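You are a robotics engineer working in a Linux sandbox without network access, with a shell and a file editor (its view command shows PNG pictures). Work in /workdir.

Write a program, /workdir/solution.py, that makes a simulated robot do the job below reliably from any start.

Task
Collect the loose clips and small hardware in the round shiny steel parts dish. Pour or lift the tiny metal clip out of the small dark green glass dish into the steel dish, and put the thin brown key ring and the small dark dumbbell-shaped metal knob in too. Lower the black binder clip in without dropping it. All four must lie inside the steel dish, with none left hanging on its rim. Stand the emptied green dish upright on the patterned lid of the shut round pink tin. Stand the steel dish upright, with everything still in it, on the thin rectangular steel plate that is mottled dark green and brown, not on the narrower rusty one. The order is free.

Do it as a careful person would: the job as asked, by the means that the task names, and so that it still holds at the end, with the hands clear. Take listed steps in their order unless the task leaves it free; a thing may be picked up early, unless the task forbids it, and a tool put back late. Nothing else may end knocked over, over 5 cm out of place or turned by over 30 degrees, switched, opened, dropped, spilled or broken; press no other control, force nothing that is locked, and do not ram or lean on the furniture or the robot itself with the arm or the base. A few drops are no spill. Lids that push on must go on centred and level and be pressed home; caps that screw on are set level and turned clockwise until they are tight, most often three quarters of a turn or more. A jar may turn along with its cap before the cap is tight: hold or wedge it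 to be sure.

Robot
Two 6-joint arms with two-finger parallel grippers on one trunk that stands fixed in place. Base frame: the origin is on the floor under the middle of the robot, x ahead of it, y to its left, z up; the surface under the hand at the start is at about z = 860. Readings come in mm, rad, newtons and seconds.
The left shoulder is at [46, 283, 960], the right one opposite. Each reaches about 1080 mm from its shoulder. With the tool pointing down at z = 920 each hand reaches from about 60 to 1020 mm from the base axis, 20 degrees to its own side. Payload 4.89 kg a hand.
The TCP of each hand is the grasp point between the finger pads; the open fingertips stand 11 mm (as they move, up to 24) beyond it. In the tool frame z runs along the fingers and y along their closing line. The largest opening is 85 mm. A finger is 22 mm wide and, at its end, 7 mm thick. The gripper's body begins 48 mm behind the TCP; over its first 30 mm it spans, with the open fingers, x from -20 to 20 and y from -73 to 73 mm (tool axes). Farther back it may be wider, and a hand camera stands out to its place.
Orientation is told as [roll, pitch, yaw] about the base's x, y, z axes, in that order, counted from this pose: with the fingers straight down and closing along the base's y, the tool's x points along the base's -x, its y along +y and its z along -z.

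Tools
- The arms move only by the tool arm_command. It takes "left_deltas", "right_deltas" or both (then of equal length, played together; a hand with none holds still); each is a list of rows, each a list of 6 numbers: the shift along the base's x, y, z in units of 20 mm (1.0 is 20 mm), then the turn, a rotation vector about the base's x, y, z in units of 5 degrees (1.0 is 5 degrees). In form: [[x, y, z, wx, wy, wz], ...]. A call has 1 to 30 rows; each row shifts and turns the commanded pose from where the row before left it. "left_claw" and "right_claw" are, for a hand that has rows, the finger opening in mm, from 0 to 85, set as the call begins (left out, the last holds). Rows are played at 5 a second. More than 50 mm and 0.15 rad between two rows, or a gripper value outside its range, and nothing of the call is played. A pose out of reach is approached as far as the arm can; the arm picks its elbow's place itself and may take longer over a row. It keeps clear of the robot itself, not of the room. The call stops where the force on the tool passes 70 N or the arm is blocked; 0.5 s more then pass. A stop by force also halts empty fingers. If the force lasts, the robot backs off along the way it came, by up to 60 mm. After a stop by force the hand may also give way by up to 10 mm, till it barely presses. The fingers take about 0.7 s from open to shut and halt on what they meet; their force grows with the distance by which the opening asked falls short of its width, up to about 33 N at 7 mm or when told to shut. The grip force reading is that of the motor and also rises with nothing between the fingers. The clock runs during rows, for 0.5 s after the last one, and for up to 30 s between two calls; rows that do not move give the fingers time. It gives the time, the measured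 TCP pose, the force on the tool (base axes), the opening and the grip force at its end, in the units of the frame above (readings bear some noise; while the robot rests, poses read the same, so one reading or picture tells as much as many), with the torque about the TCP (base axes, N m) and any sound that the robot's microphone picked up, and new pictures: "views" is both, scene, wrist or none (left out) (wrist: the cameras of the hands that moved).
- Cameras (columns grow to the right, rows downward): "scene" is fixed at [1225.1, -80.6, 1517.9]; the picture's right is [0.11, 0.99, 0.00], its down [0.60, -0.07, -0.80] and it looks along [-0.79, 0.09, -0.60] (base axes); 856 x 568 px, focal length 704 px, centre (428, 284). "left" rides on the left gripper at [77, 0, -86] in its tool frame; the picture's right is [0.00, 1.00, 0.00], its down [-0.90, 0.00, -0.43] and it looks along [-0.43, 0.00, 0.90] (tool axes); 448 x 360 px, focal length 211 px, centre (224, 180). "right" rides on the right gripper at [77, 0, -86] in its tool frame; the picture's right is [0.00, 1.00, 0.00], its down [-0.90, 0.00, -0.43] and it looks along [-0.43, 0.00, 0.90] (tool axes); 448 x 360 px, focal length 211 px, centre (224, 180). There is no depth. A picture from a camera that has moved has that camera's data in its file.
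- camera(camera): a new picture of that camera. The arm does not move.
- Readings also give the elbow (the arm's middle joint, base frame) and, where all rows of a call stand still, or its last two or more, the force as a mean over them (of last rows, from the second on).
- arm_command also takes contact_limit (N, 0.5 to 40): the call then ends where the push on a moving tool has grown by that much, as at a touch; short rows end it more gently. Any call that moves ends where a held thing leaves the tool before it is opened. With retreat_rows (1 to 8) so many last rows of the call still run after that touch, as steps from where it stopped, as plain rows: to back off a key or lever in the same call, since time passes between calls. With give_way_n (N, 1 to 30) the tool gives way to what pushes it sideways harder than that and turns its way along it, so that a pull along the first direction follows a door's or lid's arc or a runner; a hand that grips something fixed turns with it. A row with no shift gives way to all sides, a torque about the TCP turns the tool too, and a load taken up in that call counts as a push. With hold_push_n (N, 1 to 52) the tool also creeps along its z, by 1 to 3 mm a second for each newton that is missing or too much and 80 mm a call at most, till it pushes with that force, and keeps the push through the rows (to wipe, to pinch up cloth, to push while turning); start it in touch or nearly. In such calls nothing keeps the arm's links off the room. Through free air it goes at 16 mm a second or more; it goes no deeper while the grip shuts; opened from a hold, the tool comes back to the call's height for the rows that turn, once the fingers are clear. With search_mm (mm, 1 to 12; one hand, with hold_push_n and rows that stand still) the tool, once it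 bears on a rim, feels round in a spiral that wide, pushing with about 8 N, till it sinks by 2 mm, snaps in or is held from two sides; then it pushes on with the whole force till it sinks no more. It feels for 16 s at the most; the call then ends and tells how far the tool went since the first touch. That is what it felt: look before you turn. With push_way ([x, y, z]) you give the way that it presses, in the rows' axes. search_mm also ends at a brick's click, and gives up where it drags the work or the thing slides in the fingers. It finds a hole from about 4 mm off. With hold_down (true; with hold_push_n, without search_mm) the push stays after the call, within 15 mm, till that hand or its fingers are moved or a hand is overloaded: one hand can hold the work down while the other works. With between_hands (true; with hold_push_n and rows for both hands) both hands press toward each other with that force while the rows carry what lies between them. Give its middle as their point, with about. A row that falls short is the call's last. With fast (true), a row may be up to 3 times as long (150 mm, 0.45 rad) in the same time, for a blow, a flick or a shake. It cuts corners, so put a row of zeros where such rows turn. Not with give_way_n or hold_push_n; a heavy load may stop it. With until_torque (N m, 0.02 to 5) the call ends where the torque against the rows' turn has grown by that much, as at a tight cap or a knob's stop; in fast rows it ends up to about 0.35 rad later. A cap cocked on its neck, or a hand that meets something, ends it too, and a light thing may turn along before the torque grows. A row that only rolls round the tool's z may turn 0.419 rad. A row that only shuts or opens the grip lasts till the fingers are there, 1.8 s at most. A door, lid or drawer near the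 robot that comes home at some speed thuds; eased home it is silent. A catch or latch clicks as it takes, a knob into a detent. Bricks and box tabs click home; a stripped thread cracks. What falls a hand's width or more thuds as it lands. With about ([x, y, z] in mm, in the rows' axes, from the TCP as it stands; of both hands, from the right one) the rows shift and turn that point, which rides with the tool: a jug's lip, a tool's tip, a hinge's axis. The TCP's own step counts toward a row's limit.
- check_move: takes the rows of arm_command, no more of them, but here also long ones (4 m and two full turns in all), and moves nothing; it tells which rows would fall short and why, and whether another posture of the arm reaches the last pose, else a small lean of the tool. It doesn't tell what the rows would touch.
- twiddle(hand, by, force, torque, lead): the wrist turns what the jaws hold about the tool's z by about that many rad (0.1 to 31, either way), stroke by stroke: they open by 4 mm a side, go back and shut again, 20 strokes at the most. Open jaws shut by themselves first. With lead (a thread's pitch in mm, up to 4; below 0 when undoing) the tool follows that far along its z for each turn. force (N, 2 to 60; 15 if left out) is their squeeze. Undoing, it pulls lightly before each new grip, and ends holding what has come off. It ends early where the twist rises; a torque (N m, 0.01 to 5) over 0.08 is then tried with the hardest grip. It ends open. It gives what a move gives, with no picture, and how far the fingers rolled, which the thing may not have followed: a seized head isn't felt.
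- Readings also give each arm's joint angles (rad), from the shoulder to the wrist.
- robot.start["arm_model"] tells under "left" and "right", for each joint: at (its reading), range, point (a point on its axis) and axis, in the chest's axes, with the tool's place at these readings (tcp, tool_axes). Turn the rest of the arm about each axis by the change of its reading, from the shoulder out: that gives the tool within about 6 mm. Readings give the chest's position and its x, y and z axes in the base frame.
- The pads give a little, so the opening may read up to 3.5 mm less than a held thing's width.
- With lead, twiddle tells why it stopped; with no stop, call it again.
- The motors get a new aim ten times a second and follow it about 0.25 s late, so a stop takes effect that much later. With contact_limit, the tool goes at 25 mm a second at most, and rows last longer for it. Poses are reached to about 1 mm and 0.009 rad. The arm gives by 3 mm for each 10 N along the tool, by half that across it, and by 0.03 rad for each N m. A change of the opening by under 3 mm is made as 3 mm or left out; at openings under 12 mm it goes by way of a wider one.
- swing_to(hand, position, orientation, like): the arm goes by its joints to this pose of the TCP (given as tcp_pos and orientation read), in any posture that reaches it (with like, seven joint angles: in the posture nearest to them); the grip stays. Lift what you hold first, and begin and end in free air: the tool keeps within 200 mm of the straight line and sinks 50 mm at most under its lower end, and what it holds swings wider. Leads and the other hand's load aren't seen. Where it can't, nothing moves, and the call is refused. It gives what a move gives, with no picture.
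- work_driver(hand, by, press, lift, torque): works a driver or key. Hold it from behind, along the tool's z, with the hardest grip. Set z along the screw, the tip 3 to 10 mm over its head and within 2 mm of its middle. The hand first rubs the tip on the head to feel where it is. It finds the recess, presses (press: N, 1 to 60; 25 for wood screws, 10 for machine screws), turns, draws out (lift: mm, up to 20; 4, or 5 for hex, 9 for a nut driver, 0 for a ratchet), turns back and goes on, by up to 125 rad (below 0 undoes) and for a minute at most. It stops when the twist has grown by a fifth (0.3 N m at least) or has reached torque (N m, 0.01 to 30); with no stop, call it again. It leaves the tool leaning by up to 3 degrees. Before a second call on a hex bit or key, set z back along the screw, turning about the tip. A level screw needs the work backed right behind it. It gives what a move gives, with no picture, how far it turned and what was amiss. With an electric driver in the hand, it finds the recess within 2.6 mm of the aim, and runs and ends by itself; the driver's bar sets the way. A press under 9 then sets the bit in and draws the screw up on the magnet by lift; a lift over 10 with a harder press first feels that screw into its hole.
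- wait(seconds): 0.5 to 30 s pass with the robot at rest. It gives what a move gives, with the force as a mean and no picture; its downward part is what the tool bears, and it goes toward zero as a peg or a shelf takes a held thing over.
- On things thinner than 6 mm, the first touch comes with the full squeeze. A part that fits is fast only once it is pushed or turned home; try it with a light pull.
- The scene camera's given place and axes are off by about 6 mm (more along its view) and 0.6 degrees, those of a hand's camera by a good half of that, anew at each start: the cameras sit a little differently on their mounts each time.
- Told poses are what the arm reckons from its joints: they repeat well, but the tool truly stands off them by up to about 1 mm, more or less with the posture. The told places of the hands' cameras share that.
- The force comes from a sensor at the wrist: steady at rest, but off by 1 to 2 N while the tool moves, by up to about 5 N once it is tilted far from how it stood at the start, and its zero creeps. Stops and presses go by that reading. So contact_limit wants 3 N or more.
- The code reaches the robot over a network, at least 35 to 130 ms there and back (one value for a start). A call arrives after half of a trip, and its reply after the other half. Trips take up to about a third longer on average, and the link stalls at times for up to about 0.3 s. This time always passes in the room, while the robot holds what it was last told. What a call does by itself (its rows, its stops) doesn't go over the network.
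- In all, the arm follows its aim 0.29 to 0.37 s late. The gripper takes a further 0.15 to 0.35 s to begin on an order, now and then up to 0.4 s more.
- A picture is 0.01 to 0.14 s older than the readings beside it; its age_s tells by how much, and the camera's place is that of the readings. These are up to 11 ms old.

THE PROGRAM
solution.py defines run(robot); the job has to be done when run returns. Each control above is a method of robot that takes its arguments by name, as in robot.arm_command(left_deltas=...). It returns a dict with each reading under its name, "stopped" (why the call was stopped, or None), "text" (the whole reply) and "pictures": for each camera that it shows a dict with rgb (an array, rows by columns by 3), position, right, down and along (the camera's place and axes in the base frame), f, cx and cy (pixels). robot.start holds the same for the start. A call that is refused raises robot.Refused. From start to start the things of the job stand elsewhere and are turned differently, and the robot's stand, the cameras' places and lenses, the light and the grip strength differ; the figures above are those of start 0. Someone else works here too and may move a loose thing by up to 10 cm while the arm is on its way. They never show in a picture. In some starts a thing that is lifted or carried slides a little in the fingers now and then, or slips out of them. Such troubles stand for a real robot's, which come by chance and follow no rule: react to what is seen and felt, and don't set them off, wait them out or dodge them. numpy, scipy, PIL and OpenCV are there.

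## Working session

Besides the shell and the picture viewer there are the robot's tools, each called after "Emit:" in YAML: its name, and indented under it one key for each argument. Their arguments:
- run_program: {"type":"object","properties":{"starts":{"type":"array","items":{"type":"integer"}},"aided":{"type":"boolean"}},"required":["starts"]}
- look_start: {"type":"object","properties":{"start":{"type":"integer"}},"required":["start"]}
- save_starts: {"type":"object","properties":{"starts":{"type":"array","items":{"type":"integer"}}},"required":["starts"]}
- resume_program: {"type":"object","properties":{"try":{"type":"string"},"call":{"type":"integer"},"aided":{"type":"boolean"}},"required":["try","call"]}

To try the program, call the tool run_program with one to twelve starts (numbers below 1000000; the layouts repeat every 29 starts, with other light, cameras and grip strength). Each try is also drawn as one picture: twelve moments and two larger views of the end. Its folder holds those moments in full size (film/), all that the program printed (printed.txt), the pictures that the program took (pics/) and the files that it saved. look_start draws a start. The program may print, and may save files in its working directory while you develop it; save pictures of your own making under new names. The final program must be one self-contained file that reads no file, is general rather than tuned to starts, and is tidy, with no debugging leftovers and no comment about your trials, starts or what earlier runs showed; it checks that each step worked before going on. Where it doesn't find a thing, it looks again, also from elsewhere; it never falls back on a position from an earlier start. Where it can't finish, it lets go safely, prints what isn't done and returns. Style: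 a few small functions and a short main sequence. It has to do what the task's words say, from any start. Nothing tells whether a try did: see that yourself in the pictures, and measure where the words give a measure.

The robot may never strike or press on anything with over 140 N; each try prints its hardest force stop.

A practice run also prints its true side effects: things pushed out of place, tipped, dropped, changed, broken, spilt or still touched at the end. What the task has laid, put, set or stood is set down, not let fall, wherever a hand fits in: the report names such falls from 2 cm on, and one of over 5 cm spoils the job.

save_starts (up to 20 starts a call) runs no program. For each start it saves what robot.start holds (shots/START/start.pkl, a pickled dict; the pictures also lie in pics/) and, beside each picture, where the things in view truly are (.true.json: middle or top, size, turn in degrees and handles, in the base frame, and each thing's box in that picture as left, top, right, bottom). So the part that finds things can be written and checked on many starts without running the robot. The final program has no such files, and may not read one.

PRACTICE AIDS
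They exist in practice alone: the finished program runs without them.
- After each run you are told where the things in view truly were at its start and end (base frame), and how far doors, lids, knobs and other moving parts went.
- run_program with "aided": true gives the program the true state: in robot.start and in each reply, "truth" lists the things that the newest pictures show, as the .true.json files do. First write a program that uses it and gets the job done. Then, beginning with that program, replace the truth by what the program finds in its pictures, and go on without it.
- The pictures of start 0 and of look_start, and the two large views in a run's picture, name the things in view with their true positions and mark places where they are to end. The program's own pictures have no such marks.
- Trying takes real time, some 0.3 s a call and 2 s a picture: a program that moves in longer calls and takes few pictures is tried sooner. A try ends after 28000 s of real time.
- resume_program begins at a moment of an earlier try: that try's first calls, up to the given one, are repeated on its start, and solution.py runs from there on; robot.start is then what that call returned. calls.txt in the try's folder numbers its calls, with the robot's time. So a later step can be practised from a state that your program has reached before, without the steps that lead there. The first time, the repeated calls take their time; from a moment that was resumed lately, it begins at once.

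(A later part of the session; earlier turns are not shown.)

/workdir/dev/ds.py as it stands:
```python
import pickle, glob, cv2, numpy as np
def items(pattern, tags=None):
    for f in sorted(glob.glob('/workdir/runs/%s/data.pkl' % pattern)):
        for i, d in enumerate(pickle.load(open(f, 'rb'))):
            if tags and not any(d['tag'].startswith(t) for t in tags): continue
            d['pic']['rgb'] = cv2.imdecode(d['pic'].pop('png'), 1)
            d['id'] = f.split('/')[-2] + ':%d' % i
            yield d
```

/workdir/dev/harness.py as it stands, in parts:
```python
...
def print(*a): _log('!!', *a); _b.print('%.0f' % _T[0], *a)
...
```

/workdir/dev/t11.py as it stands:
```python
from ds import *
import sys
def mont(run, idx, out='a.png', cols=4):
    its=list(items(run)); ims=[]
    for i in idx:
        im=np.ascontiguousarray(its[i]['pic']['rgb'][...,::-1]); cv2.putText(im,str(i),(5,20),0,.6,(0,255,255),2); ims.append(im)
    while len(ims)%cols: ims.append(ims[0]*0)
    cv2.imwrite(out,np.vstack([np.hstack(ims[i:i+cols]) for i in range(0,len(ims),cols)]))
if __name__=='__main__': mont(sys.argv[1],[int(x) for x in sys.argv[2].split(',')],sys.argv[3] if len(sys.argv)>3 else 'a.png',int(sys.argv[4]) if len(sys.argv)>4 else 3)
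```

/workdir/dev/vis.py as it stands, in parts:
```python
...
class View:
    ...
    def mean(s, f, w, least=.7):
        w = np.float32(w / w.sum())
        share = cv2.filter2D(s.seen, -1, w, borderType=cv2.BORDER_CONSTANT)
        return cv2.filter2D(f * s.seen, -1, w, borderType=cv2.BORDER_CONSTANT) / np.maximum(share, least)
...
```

```bash
cd /workdir; dev/show 017_start53925 60 330; cd dev; python t11.py 017_start752648 0,1,13,14,16,17,22,23,24 a.png 3
```

```text
  71.9   locate steel dish r 100 at [506. 112.] -> 0.76 [507. 112.] 0  pic 22
 101.5   locate binder clip r 100 at [ 504. -262.] -> 0.72 [ 502.5 -261.5] 8  pic 23
 105.6   call 56 right [ 502.8 -262.2 1029.7] open 64.0 F [1.0, 0.8, 0.1] claw 64 
 111.4   call 59 right [ 502.4 -261.8  880.2] open 64.5 F [0.8, 0.7, 0.5]  touch
 114.5   call 61 right [ 502.5 -261.8  884.3] open 49.9 F [0.2, 0.0, -0.1] claw 0 
 123.7   locate steel dish r 120 at [507. 112.] -> 0.72 [505.5 112. ] 0  pic 24
 127.8   call 67 right [520.6 128.4 896.1] open 49.9 F [0.8, 0.4, 0.9]  touch
 129.3   call 68 right [520.1 128.7 896.1] open 58.0 F [0.4, 0.7, 0.1] claw 58 
 130.9   not_bare True
 130.9 STEP put the key ring in the steel dish
 139.0   locate steel dish r 100 at [506. 112.] -> 0.75 [507. 112.] 0  pic 26
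 175.7   locate key ring r 100 at [531. -82.] -> 0.57 [532.5 -82. ] 152  pic 27
 182.0   call 79 right [ 532.7  -80.6 1030.3] open 26.0 F [0.9, 0.1, 0.1] claw 26 
 187.9   call 82 right [532.6 -82.2 884. ] open 26.0 F [0.5, 0.5, 0.2]  touch
 190.8   call 84 right [532.6 -82.4 885.1] open 8.1 F [0.6, 1.1, 0.1] claw 0 
 196.4   locate steel dish r 120 at [507. 112.] -> 0.60 [507. 115.] 0  pic 28
 200.4   call 90 right [475.9 132.7 899.1] open 8.1 F [0.6, 0.5, 1.5]  touch
 201.9   call 91 right [475.8 132.7 899.1] open 17.2 F [0.5, 0.3, 0.5] claw 16.5 
 203.5   not_bare True
 203.5 STEP put the metal clip in the steel dish
 211.4   locate steel dish r 100 at [507. 115.] -> 0.75 [507. 112.] 0  pic 30
 214.5   locate green dish r 100 at [598. 250.] -> 0.78 [600. 250.] 0  pic 31
 215.6   locate metal clip r 100 at [600. 250.] -> 0.86 [597. 247.] 132  pic 32
 219.8   call 103 left [ 596.9  246.9 1029.4] open 29.6 F [0.0, 0.4, 0.4] claw 30 
 225.4   call 106 left [596.9 246.9 889.2] open 29.6 F [-0.3, 0.1, 0.1]  touch
 228.1   call 108 left [596.9 246.9 892.3] open 8.3 F [-0.4, 0.4, 0.1] claw 0 
 233.6   locate steel dish r 120 at [507. 112.] -> 0.72 [507.  113.5] 0  pic 33
 235.4   call 113 left [501.1  83.3 919.6] open 8.3 F [-0.7, 0.5, 0.1]  touch
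 237.5   locate steel dish r 120 at [507. 114.] -> 0.76 [505.5 113.5] 0  pic 34
 239.3   call 117 left [515.8  87.1 921.1] open 8.3 F [-0.5, -0.1, 0.4]  touch
 241.6   locate steel dish r 120 at [506. 114.] -> 0.76 [507.  113.5] 0  pic 35
 243.4   call 121 left [486.3  92.2 920.3] open 8.3 F [-0.7, 0.6, 0.5]  touch
 246.7   locate steel dish r 120 at [507. 114.] -> 0.77 [505.5 113.5] 0  pic 36
 248.4   call 126 left [531.5  97.6 924.9] open 8.3 F [-0.6, 0.2, 0.3]  touch
 251.6   locate steel dish r 120 at [506. 114.] -> 0.73 [507.  113.5] 0  pic 37
 255.3   call 132 left [476.9 109.7 904. ] open 8.3 F [0.0, 0.1, 1.0]  touch
 256.8   call 133 left [477.  109.7 904.4] open 16.1 F [0.4, 0.7, 1.4] claw 16.5 
 258.4   not_bare True
 258.4 STEP put the knob in the steel dish
 263.3   locate steel dish r 100 at [507. 114.] -> 0.75 [507. 112.] 0  pic 39
 275.0   locate knob r 100 at [765. 202.] -> 0.79 [766.5 202. ] 90  pic 40
 280.2   call 142 left [ 767.   202.3 1030.1] open 38.5 F [-0.1, 0.5, -0.1] claw 38 
 286.1   call 145 left [766.2 201.7 883.6] open 38.5 F [-0.3, 0.4, 0.8]  touch
 288.6   call 147 left [766.1 201.8 885.8] open 22.1 F [-0.1, 0.3, -0.1] claw 0 
 294.7   locate steel dish r 120 at [507. 112.] -> 0.76 [505.5 113.5] 0  pic 41
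 296.6   call 152 left [530.2  87.5 918.8] open 22.1 F [-0.2, -0.2, 0.6]  touch
 298.6   locate steel dish r 120 at [506. 114.] -> 0.74 [505.5 113.5] 0  pic 42
 300.1   call 156 left [536.4 103.3 927. ] open 22.1 F [-0.1, -0.1, 0.0]  touch
 302.2   locate steel dish r 120 at [506. 114.] -> 0.71 [505.5 113.5] 0  pic 43
 304.0   call 160 left [513.3  81.4 919.7] open 22.1 F [-0.7, -0.1, -1.1]  touch
 307.5   locate steel dish r 120 at [506. 114.] -> 0.68 [505.5 113.5] 0  pic 44
 308.8   call 165 left [535.7 125.8 930.3] open 22.1 F [-0.4, 0.4, 0.2]  touch
 312.2   locate steel dish r 120 at [506. 114.] -> 0.74 [507.  113.5] 0  pic 45
 314.4   call 170 left [489.8  84.2 911.1] open 22.1 F [-0.5, 0.4, -0.6]  touch
 315.7   call 171 left [490.2  84.8 910.7] open 29.6 F [-0.5, -0.1, -0.1] claw 30 
 317.1   not_bare True
 317.1 STEP stand the green dish on the tin
 322.5   locate tin r 100 at [732. 374.] -> 0.76 [732. 374.] 0  pic 47
 325.3   locate green dish r 100 at [600. 250.] -> 0.82 [600. 250.] 0  pic 48
 328.1   call 180 left [ 600.3  307.1 1030.7] open 23.7 F [0.3, 0.0, 0.2] claw 24 
```

View /workdir/dev/a.png

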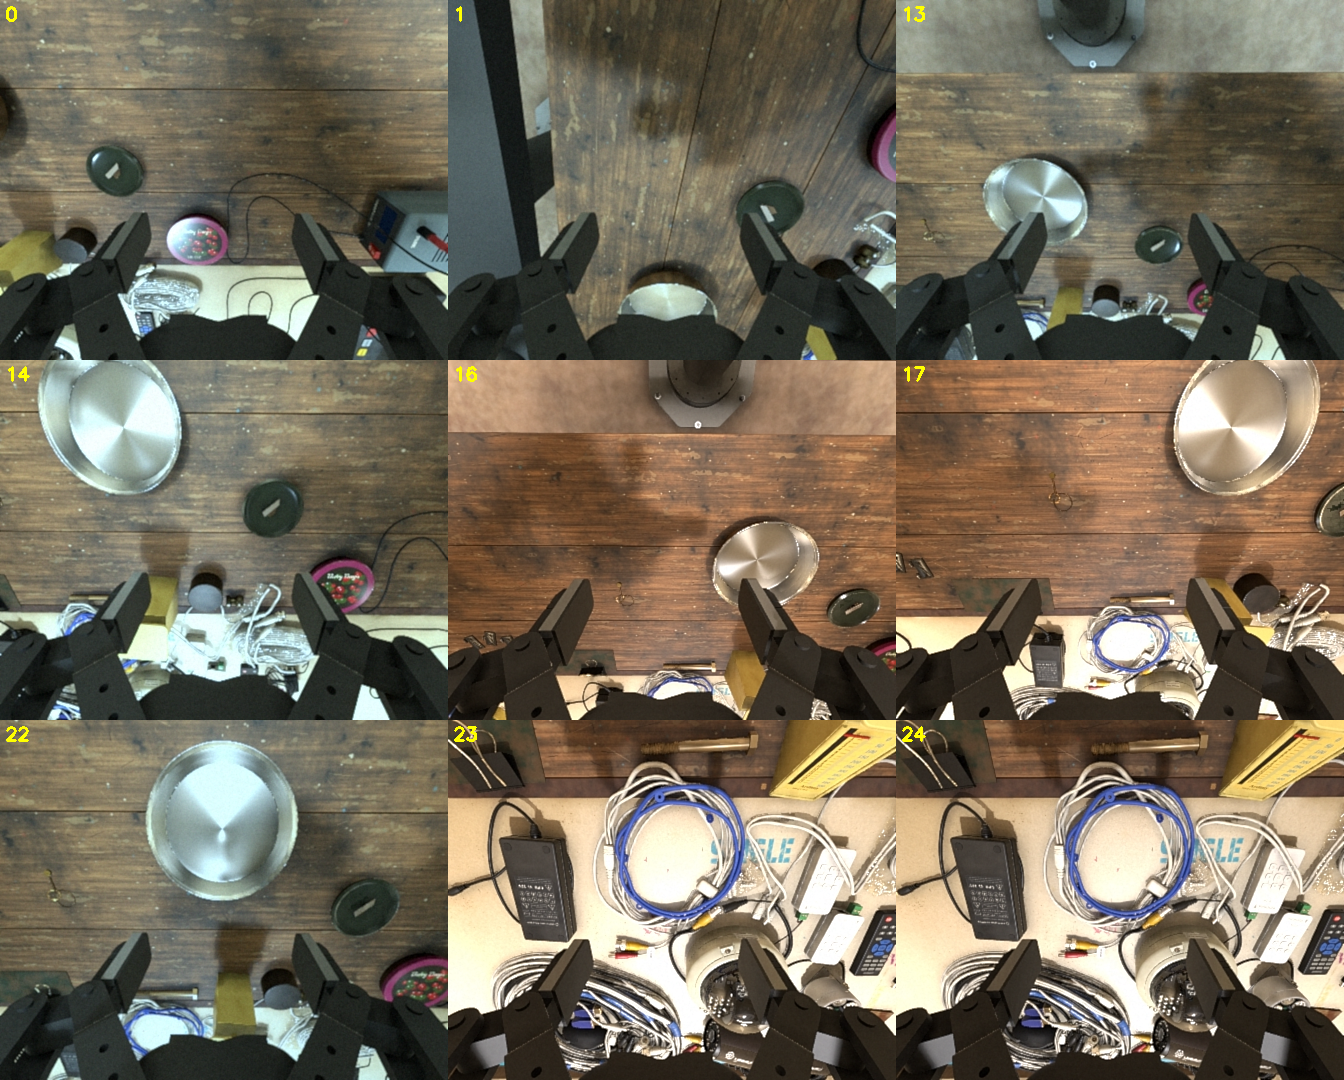

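```bash
cd /workdir/dev; python t11.py 017_start53925 24,25,28,29,33,34,37,38,41,45,46,51 a.png 4; python t11.py 017_start735593 44,47,48,49,50,46 b.png 3; cat > e_m.py <<'EOF'
from ds import *
import glob
np.set_printoptions(precision=2,suppress=True,linewidth=220)
def raw(rgb):
    log=np.log(rgb.astype(np.float32)+8); return np.dstack([log.mean(2),log[...,0]-log[...,1],log[...,1]-log[...,2]])
rows=[]
for f in sorted(glob.glob('/workdir/runs/01[14-7]*/data.pkl')):
    run=f.split('/')[-2]; R={'left':[],'right':[]}; C={'left':[],'right':[]}
    for k,d in enumerate(items(run)):
        if k>70: break
        im=raw(d['pic']['rgb']); light,red,yellow=cv2.split(im)
        wood=(light>3.6)&(red>.17)&(red<.7)&(yellow>.1)&(abs(red-yellow)<.17)
        R[d['cam']].append([*np.median(im[wood if wood.any() else ~wood],0),wood.mean()])
        if d['tag'].startswith('calib'): C[d['cam']].append(im[20:200:4,80:-80:4].reshape(-1,3))
    for c in R:
        r=np.array(R[c]); g=np.median(np.concatenate(C[c]),0)
        print(run[9:].ljust(7),c[0],'geo',g,'| mask med',np.median(r,0),'sd',r.std(0))
EOF
python e_m.py
```

```text
51      l geo [4.52 0.3  0.31] | mask med [4.5  0.29 0.29 0.58] sd [0.13 0.01 0.01 0.12]
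51      r geo [4.42 0.29 0.29] | mask med [4.39 0.29 0.29 0.48] sd [0.1  0.01 0.02 0.14]
52      l geo [4.37 0.24 0.28] | mask med [4.43 0.26 0.29 0.53] sd [0.11 0.01 0.02 0.11]
52      r geo [4.49 0.28 0.29] | mask med [4.5  0.27 0.29 0.47] sd [0.09 0.01 0.01 0.13]
53      l geo [4.55 0.22 0.27] | mask med [4.53 0.23 0.29 0.47] sd [0.13 0.01 0.02 0.11]
53      r geo [4.49 0.24 0.28] | mask med [4.59 0.25 0.29 0.48] sd [0.1  0.01 0.02 0.09]
55      l geo [4.42 0.27 0.29] | mask med [4.44 0.28 0.3  0.55] sd [0.12 0.01 0.01 0.15]
55      r geo [4.34 0.25 0.3 ] | mask med [4.47 0.25 0.3  0.46] sd [0.1  0.01 0.01 0.14]
100     l geo [4.48 0.27 0.29] | mask med [4.44 0.27 0.3  0.54] sd [0.1  0.01 0.01 0.13]
100     r geo [4.45 0.31 0.3 ] | mask med [4.46 0.3  0.3  0.63] sd [0.08 0.02 0.02 0.12]
101     l geo [4.36 0.28 0.31] | mask med [4.38 0.28 0.31 0.56] sd [0.12 0.01 0.01 0.1 ]
101     r geo [4.5  0.29 0.28] | mask med [4.55 0.29 0.29 0.61] sd [0.08 0.01 0.01 0.07]
102     l geo [4.47 0.3  0.29] | mask med [4.5  0.29 0.29 0.58] sd [0.1  0.01 0.02 0.11]
102     r geo [4.38 0.29 0.31] | mask med [4.42 0.29 0.3  0.46] sd [0.14 0.01 0.02 0.17]
103     l geo [4.39 0.27 0.3 ] | mask med [4.48 0.25 0.28 0.36] sd [0.15 0.02 0.02 0.14]
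103     r geo [4.57 0.29 0.3 ] | mask med [4.52 0.29 0.3  0.61] sd [0.07 0.01 0.02 0.11]
104     l geo [4.5  0.28 0.29] | mask med [4.52 0.27 0.29 0.57] sd [0.11 0.01 0.02 0.13]
104     r geo [4.46 0.26 0.28] | mask med [4.47 0.26 0.29 0.56] sd [0.07 0.02 0.02 0.07]
105     l geo [4.43 0.24 0.28] | mask med [4.45 0.25 0.29 0.53] sd [0.13 0.01 0.01 0.13]
105     r geo [4.38 0.27 0.29] | mask med [4.45 0.27 0.3  0.57] sd [0.1  0.02 0.03 0.11]
106     l geo [4.46 0.28 0.29] | mask med [4.49 0.28 0.29 0.55] sd [0.14 0.01 0.01 0.12]
106     r geo [4.57 0.29 0.3 ] | mask med [4.51 0.29 0.3  0.57] sd [0.09 0.01 0.02 0.12]
107     l geo [4.44 0.26 0.29] | mask med [4.43 0.27 0.29 0.52] sd [0.09 0.01 0.02 0.13]
107     r geo [4.47 0.3  0.31] | mask med [4.47 0.3  0.31 0.66] sd [0.09 0.02 0.02 0.07]
108     l geo [4.45 0.29 0.28] | mask med [4.49 0.29 0.29 0.63] sd [0.12 0.01 0.01 0.13]
108     r geo [4.38 0.31 0.33] | mask med [4.4  0.3  0.33 0.64] sd [0.09 0.02 0.01 0.14]
109     l geo [4.65 0.36 0.34] | mask med [4.54 0.34 0.31 0.84] sd [0.08 0.02 0.01 0.08]
109     r geo [4.36 0.27 0.29] | mask med [4.38 0.27 0.29 0.52] sd [0.08 0.01 0.01 0.1 ]
110     l geo [4.52 0.26 0.29] | mask med [4.57 0.27 0.3  0.57] sd [0.12 0.01 0.01 0.12]
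110     r geo [4.39 0.26 0.31] | mask med [4.41 0.26 0.32 0.58] sd [0.11 0.01 0.02 0.14]
111     l geo [4.53 0.29 0.31] | mask med [4.54 0.29 0.31 0.59] sd [0.13 0.01 0.02 0.12]
111     r geo [4.46 0.26 0.28] | mask med [4.52 0.26 0.29 0.55] sd [0.09 0.01 0.02 0.09]
112     l geo [4.43 0.3  0.31] | mask med [4.46 0.29 0.3  0.6 ] sd [0.11 0.01 0.01 0.12]
112     r geo [4.41 0.27 0.3 ] | mask med [4.46 0.27 0.3  0.56] sd [0.1  0.01 0.01 0.11]
113     l geo [4.7  0.27 0.29] | mask med [4.69 0.28 0.3  0.57] sd [0.12 0.01 0.02 0.12]
113     r geo [4.43 0.21 0.25] | mask med [4.55 0.22 0.27 0.4 ] sd [0.1  0.01 0.01 0.1 ]
114     l geo [4.43 0.39 0.36] | mask med [4.44 0.36 0.33 0.77] sd [0.07 0.04 0.02 0.08]
114     r geo [4.49 0.27 0.28] | mask med [4.51 0.28 0.28 0.57] sd [0.07 0.01 0.01 0.13]
115     l geo [4.47 0.27 0.31] | mask med [4.53 0.27 0.32 0.56] sd [0.11 0.01 0.01 0.13]
115     r geo [4.54 0.32 0.34] | mask med [4.44 0.31 0.33 0.52] sd [0.08 0.01 0.02 0.14]
60      l geo [4.36 0.3  0.31] | mask med [4.41 0.29 0.3  0.58] sd [0.1  0.01 0.01 0.13]
60      r geo [4.39 0.28 0.29] | mask med [4.39 0.3  0.31 0.59] sd [0.07 0.01 0.02 0.08]
65      l geo [4.45 0.3  0.33] | mask med [4.48 0.29 0.33 0.57] sd [0.1  0.01 0.01 0.1 ]
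65      r geo [4.5  0.35 0.36] | mask med [4.48 0.32 0.33 0.74] sd [0.08 0.02 0.01 0.09]
70      l geo [4.49 0.26 0.28] | mask med [4.55 0.26 0.28 0.54] sd [0.11 0.01 0.01 0.11]
70      r geo [4.43 0.24 0.28] | mask med [4.63 0.25 0.28 0.55] sd [0.07 0.01 0.01 0.08]
75      l geo [4.5  0.28 0.3 ] | mask med [4.48 0.28 0.29 0.45] sd [0.11 0.01 0.01 0.12]
75      r geo [4.41 0.27 0.29] | mask med [4.46 0.28 0.3  0.57] sd [0.06 0.01 0.02 0.06]
222790  l geo [4.45 0.3  0.31] | mask med [4.43 0.3  0.3  0.62] sd [0.11 0.01 0.01 0.13]
222790  r geo [4.4  0.19 0.25] | mask med [4.57 0.22 0.27 0.41] sd [0.09 0.01 0.01 0.08]
244158  l geo [4.49 0.27 0.29] | mask med [4.57 0.28 0.3  0.58] sd [0.13 0.01 0.02 0.14]
244158  r geo [4.41 0.27 0.29] | mask med [4.41 0.27 0.31 0.51] sd [0.12 0.01 0.02 0.15]
327097  l geo [4.55 0.28 0.29] | mask med [4.51 0.29 0.3  0.55] sd [0.12 0.01 0.01 0.13]
327097  r geo [4.45 0.33 0.31] | mask med [4.46 0.31 0.3  0.71] sd [0.08 0.01 0.02 0.08]
440902  l geo [4.51 0.29 0.31] | mask med [4.53 0.29 0.31 0.58] sd [0.12 0.01 0.02 0.12]
440902  r geo [4.32 0.29 0.3 ] | mask med [4.38 0.29 0.3  0.51] sd [0.14 0.01 0.03 0.17]
497621  l geo [4.43 0.29 0.32] | mask med [4.45 0.29 0.31 0.56] sd [0.09 0.01 0.01 0.12]
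497621  r geo [4.61 0.29 0.28] | mask med [4.58 0.29 0.29 0.56] sd [0.09 0.01 0.02 0.1 ]
502873  l geo [4.52 0.31 0.32] | mask med [4.47 0.3  0.31 0.61] sd [0.1  0.01 0.01 0.12]
502873  r geo [4.47 0.3  0.28] | mask med [4.48 0.3  0.29 0.61] sd [0.08 0.01 0.02 0.13]
53925   l geo [4.53 0.31 0.3 ] | mask med [4.48 0.31 0.3  0.68] sd [0.1  0.01 0.01 0.09]
53925   r geo [4.4  0.29 0.29] | mask med [4.5  0.3  0.29 0.65] sd [0.09 0.01 0.02 0.08]
560181  l geo [4.44 0.27 0.3 ] | mask med [4.46 0.27 0.3  0.55] sd [0.12 0.01 0.02 0.13]
560181  r geo [4.55 0.23 0.26] | mask med [4.59 0.25 0.28 0.51] sd [0.07 0.01 0.02 0.07]
735593  l geo [4.5  0.27 0.32] | mask med [4.44 0.27 0.31 0.54] sd [0.12 0.01 0.02 0.13]
735593  r geo [4.45 0.31 0.31] | mask med [4.48 0.31 0.31 0.51] sd [0.11 0.01 0.03 0.12]
752648  l geo [4.65 0.05 0.17] | mask med [4.29 0.18 0.3  0.  ] sd [0.08 0.01 0.03 0.  ]
752648  r geo [4.69 0.3  0.29] | mask med [4.65 0.29 0.29 0.58] sd [0.18 0.02 0.01 0.22]
804708  l geo [4.38 0.27 0.28] | mask med [4.47 0.27 0.28 0.57] sd [0.13 0.01 0.01 0.14]
804708  r geo [4.37 0.29 0.3 ] | mask med [4.39 0.29 0.31 0.59] sd [0.08 0.01 0.02 0.13]
920469  l geo [4.39 0.32 0.33] | mask med [4.45 0.31 0.32 0.65] sd [0.12 0.01 0.01 0.11]
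920469  r geo [4.49 0.31 0.33] | mask med [4.48 0.3  0.32 0.69] sd [0.08 0.01 0.01 0.08]
```

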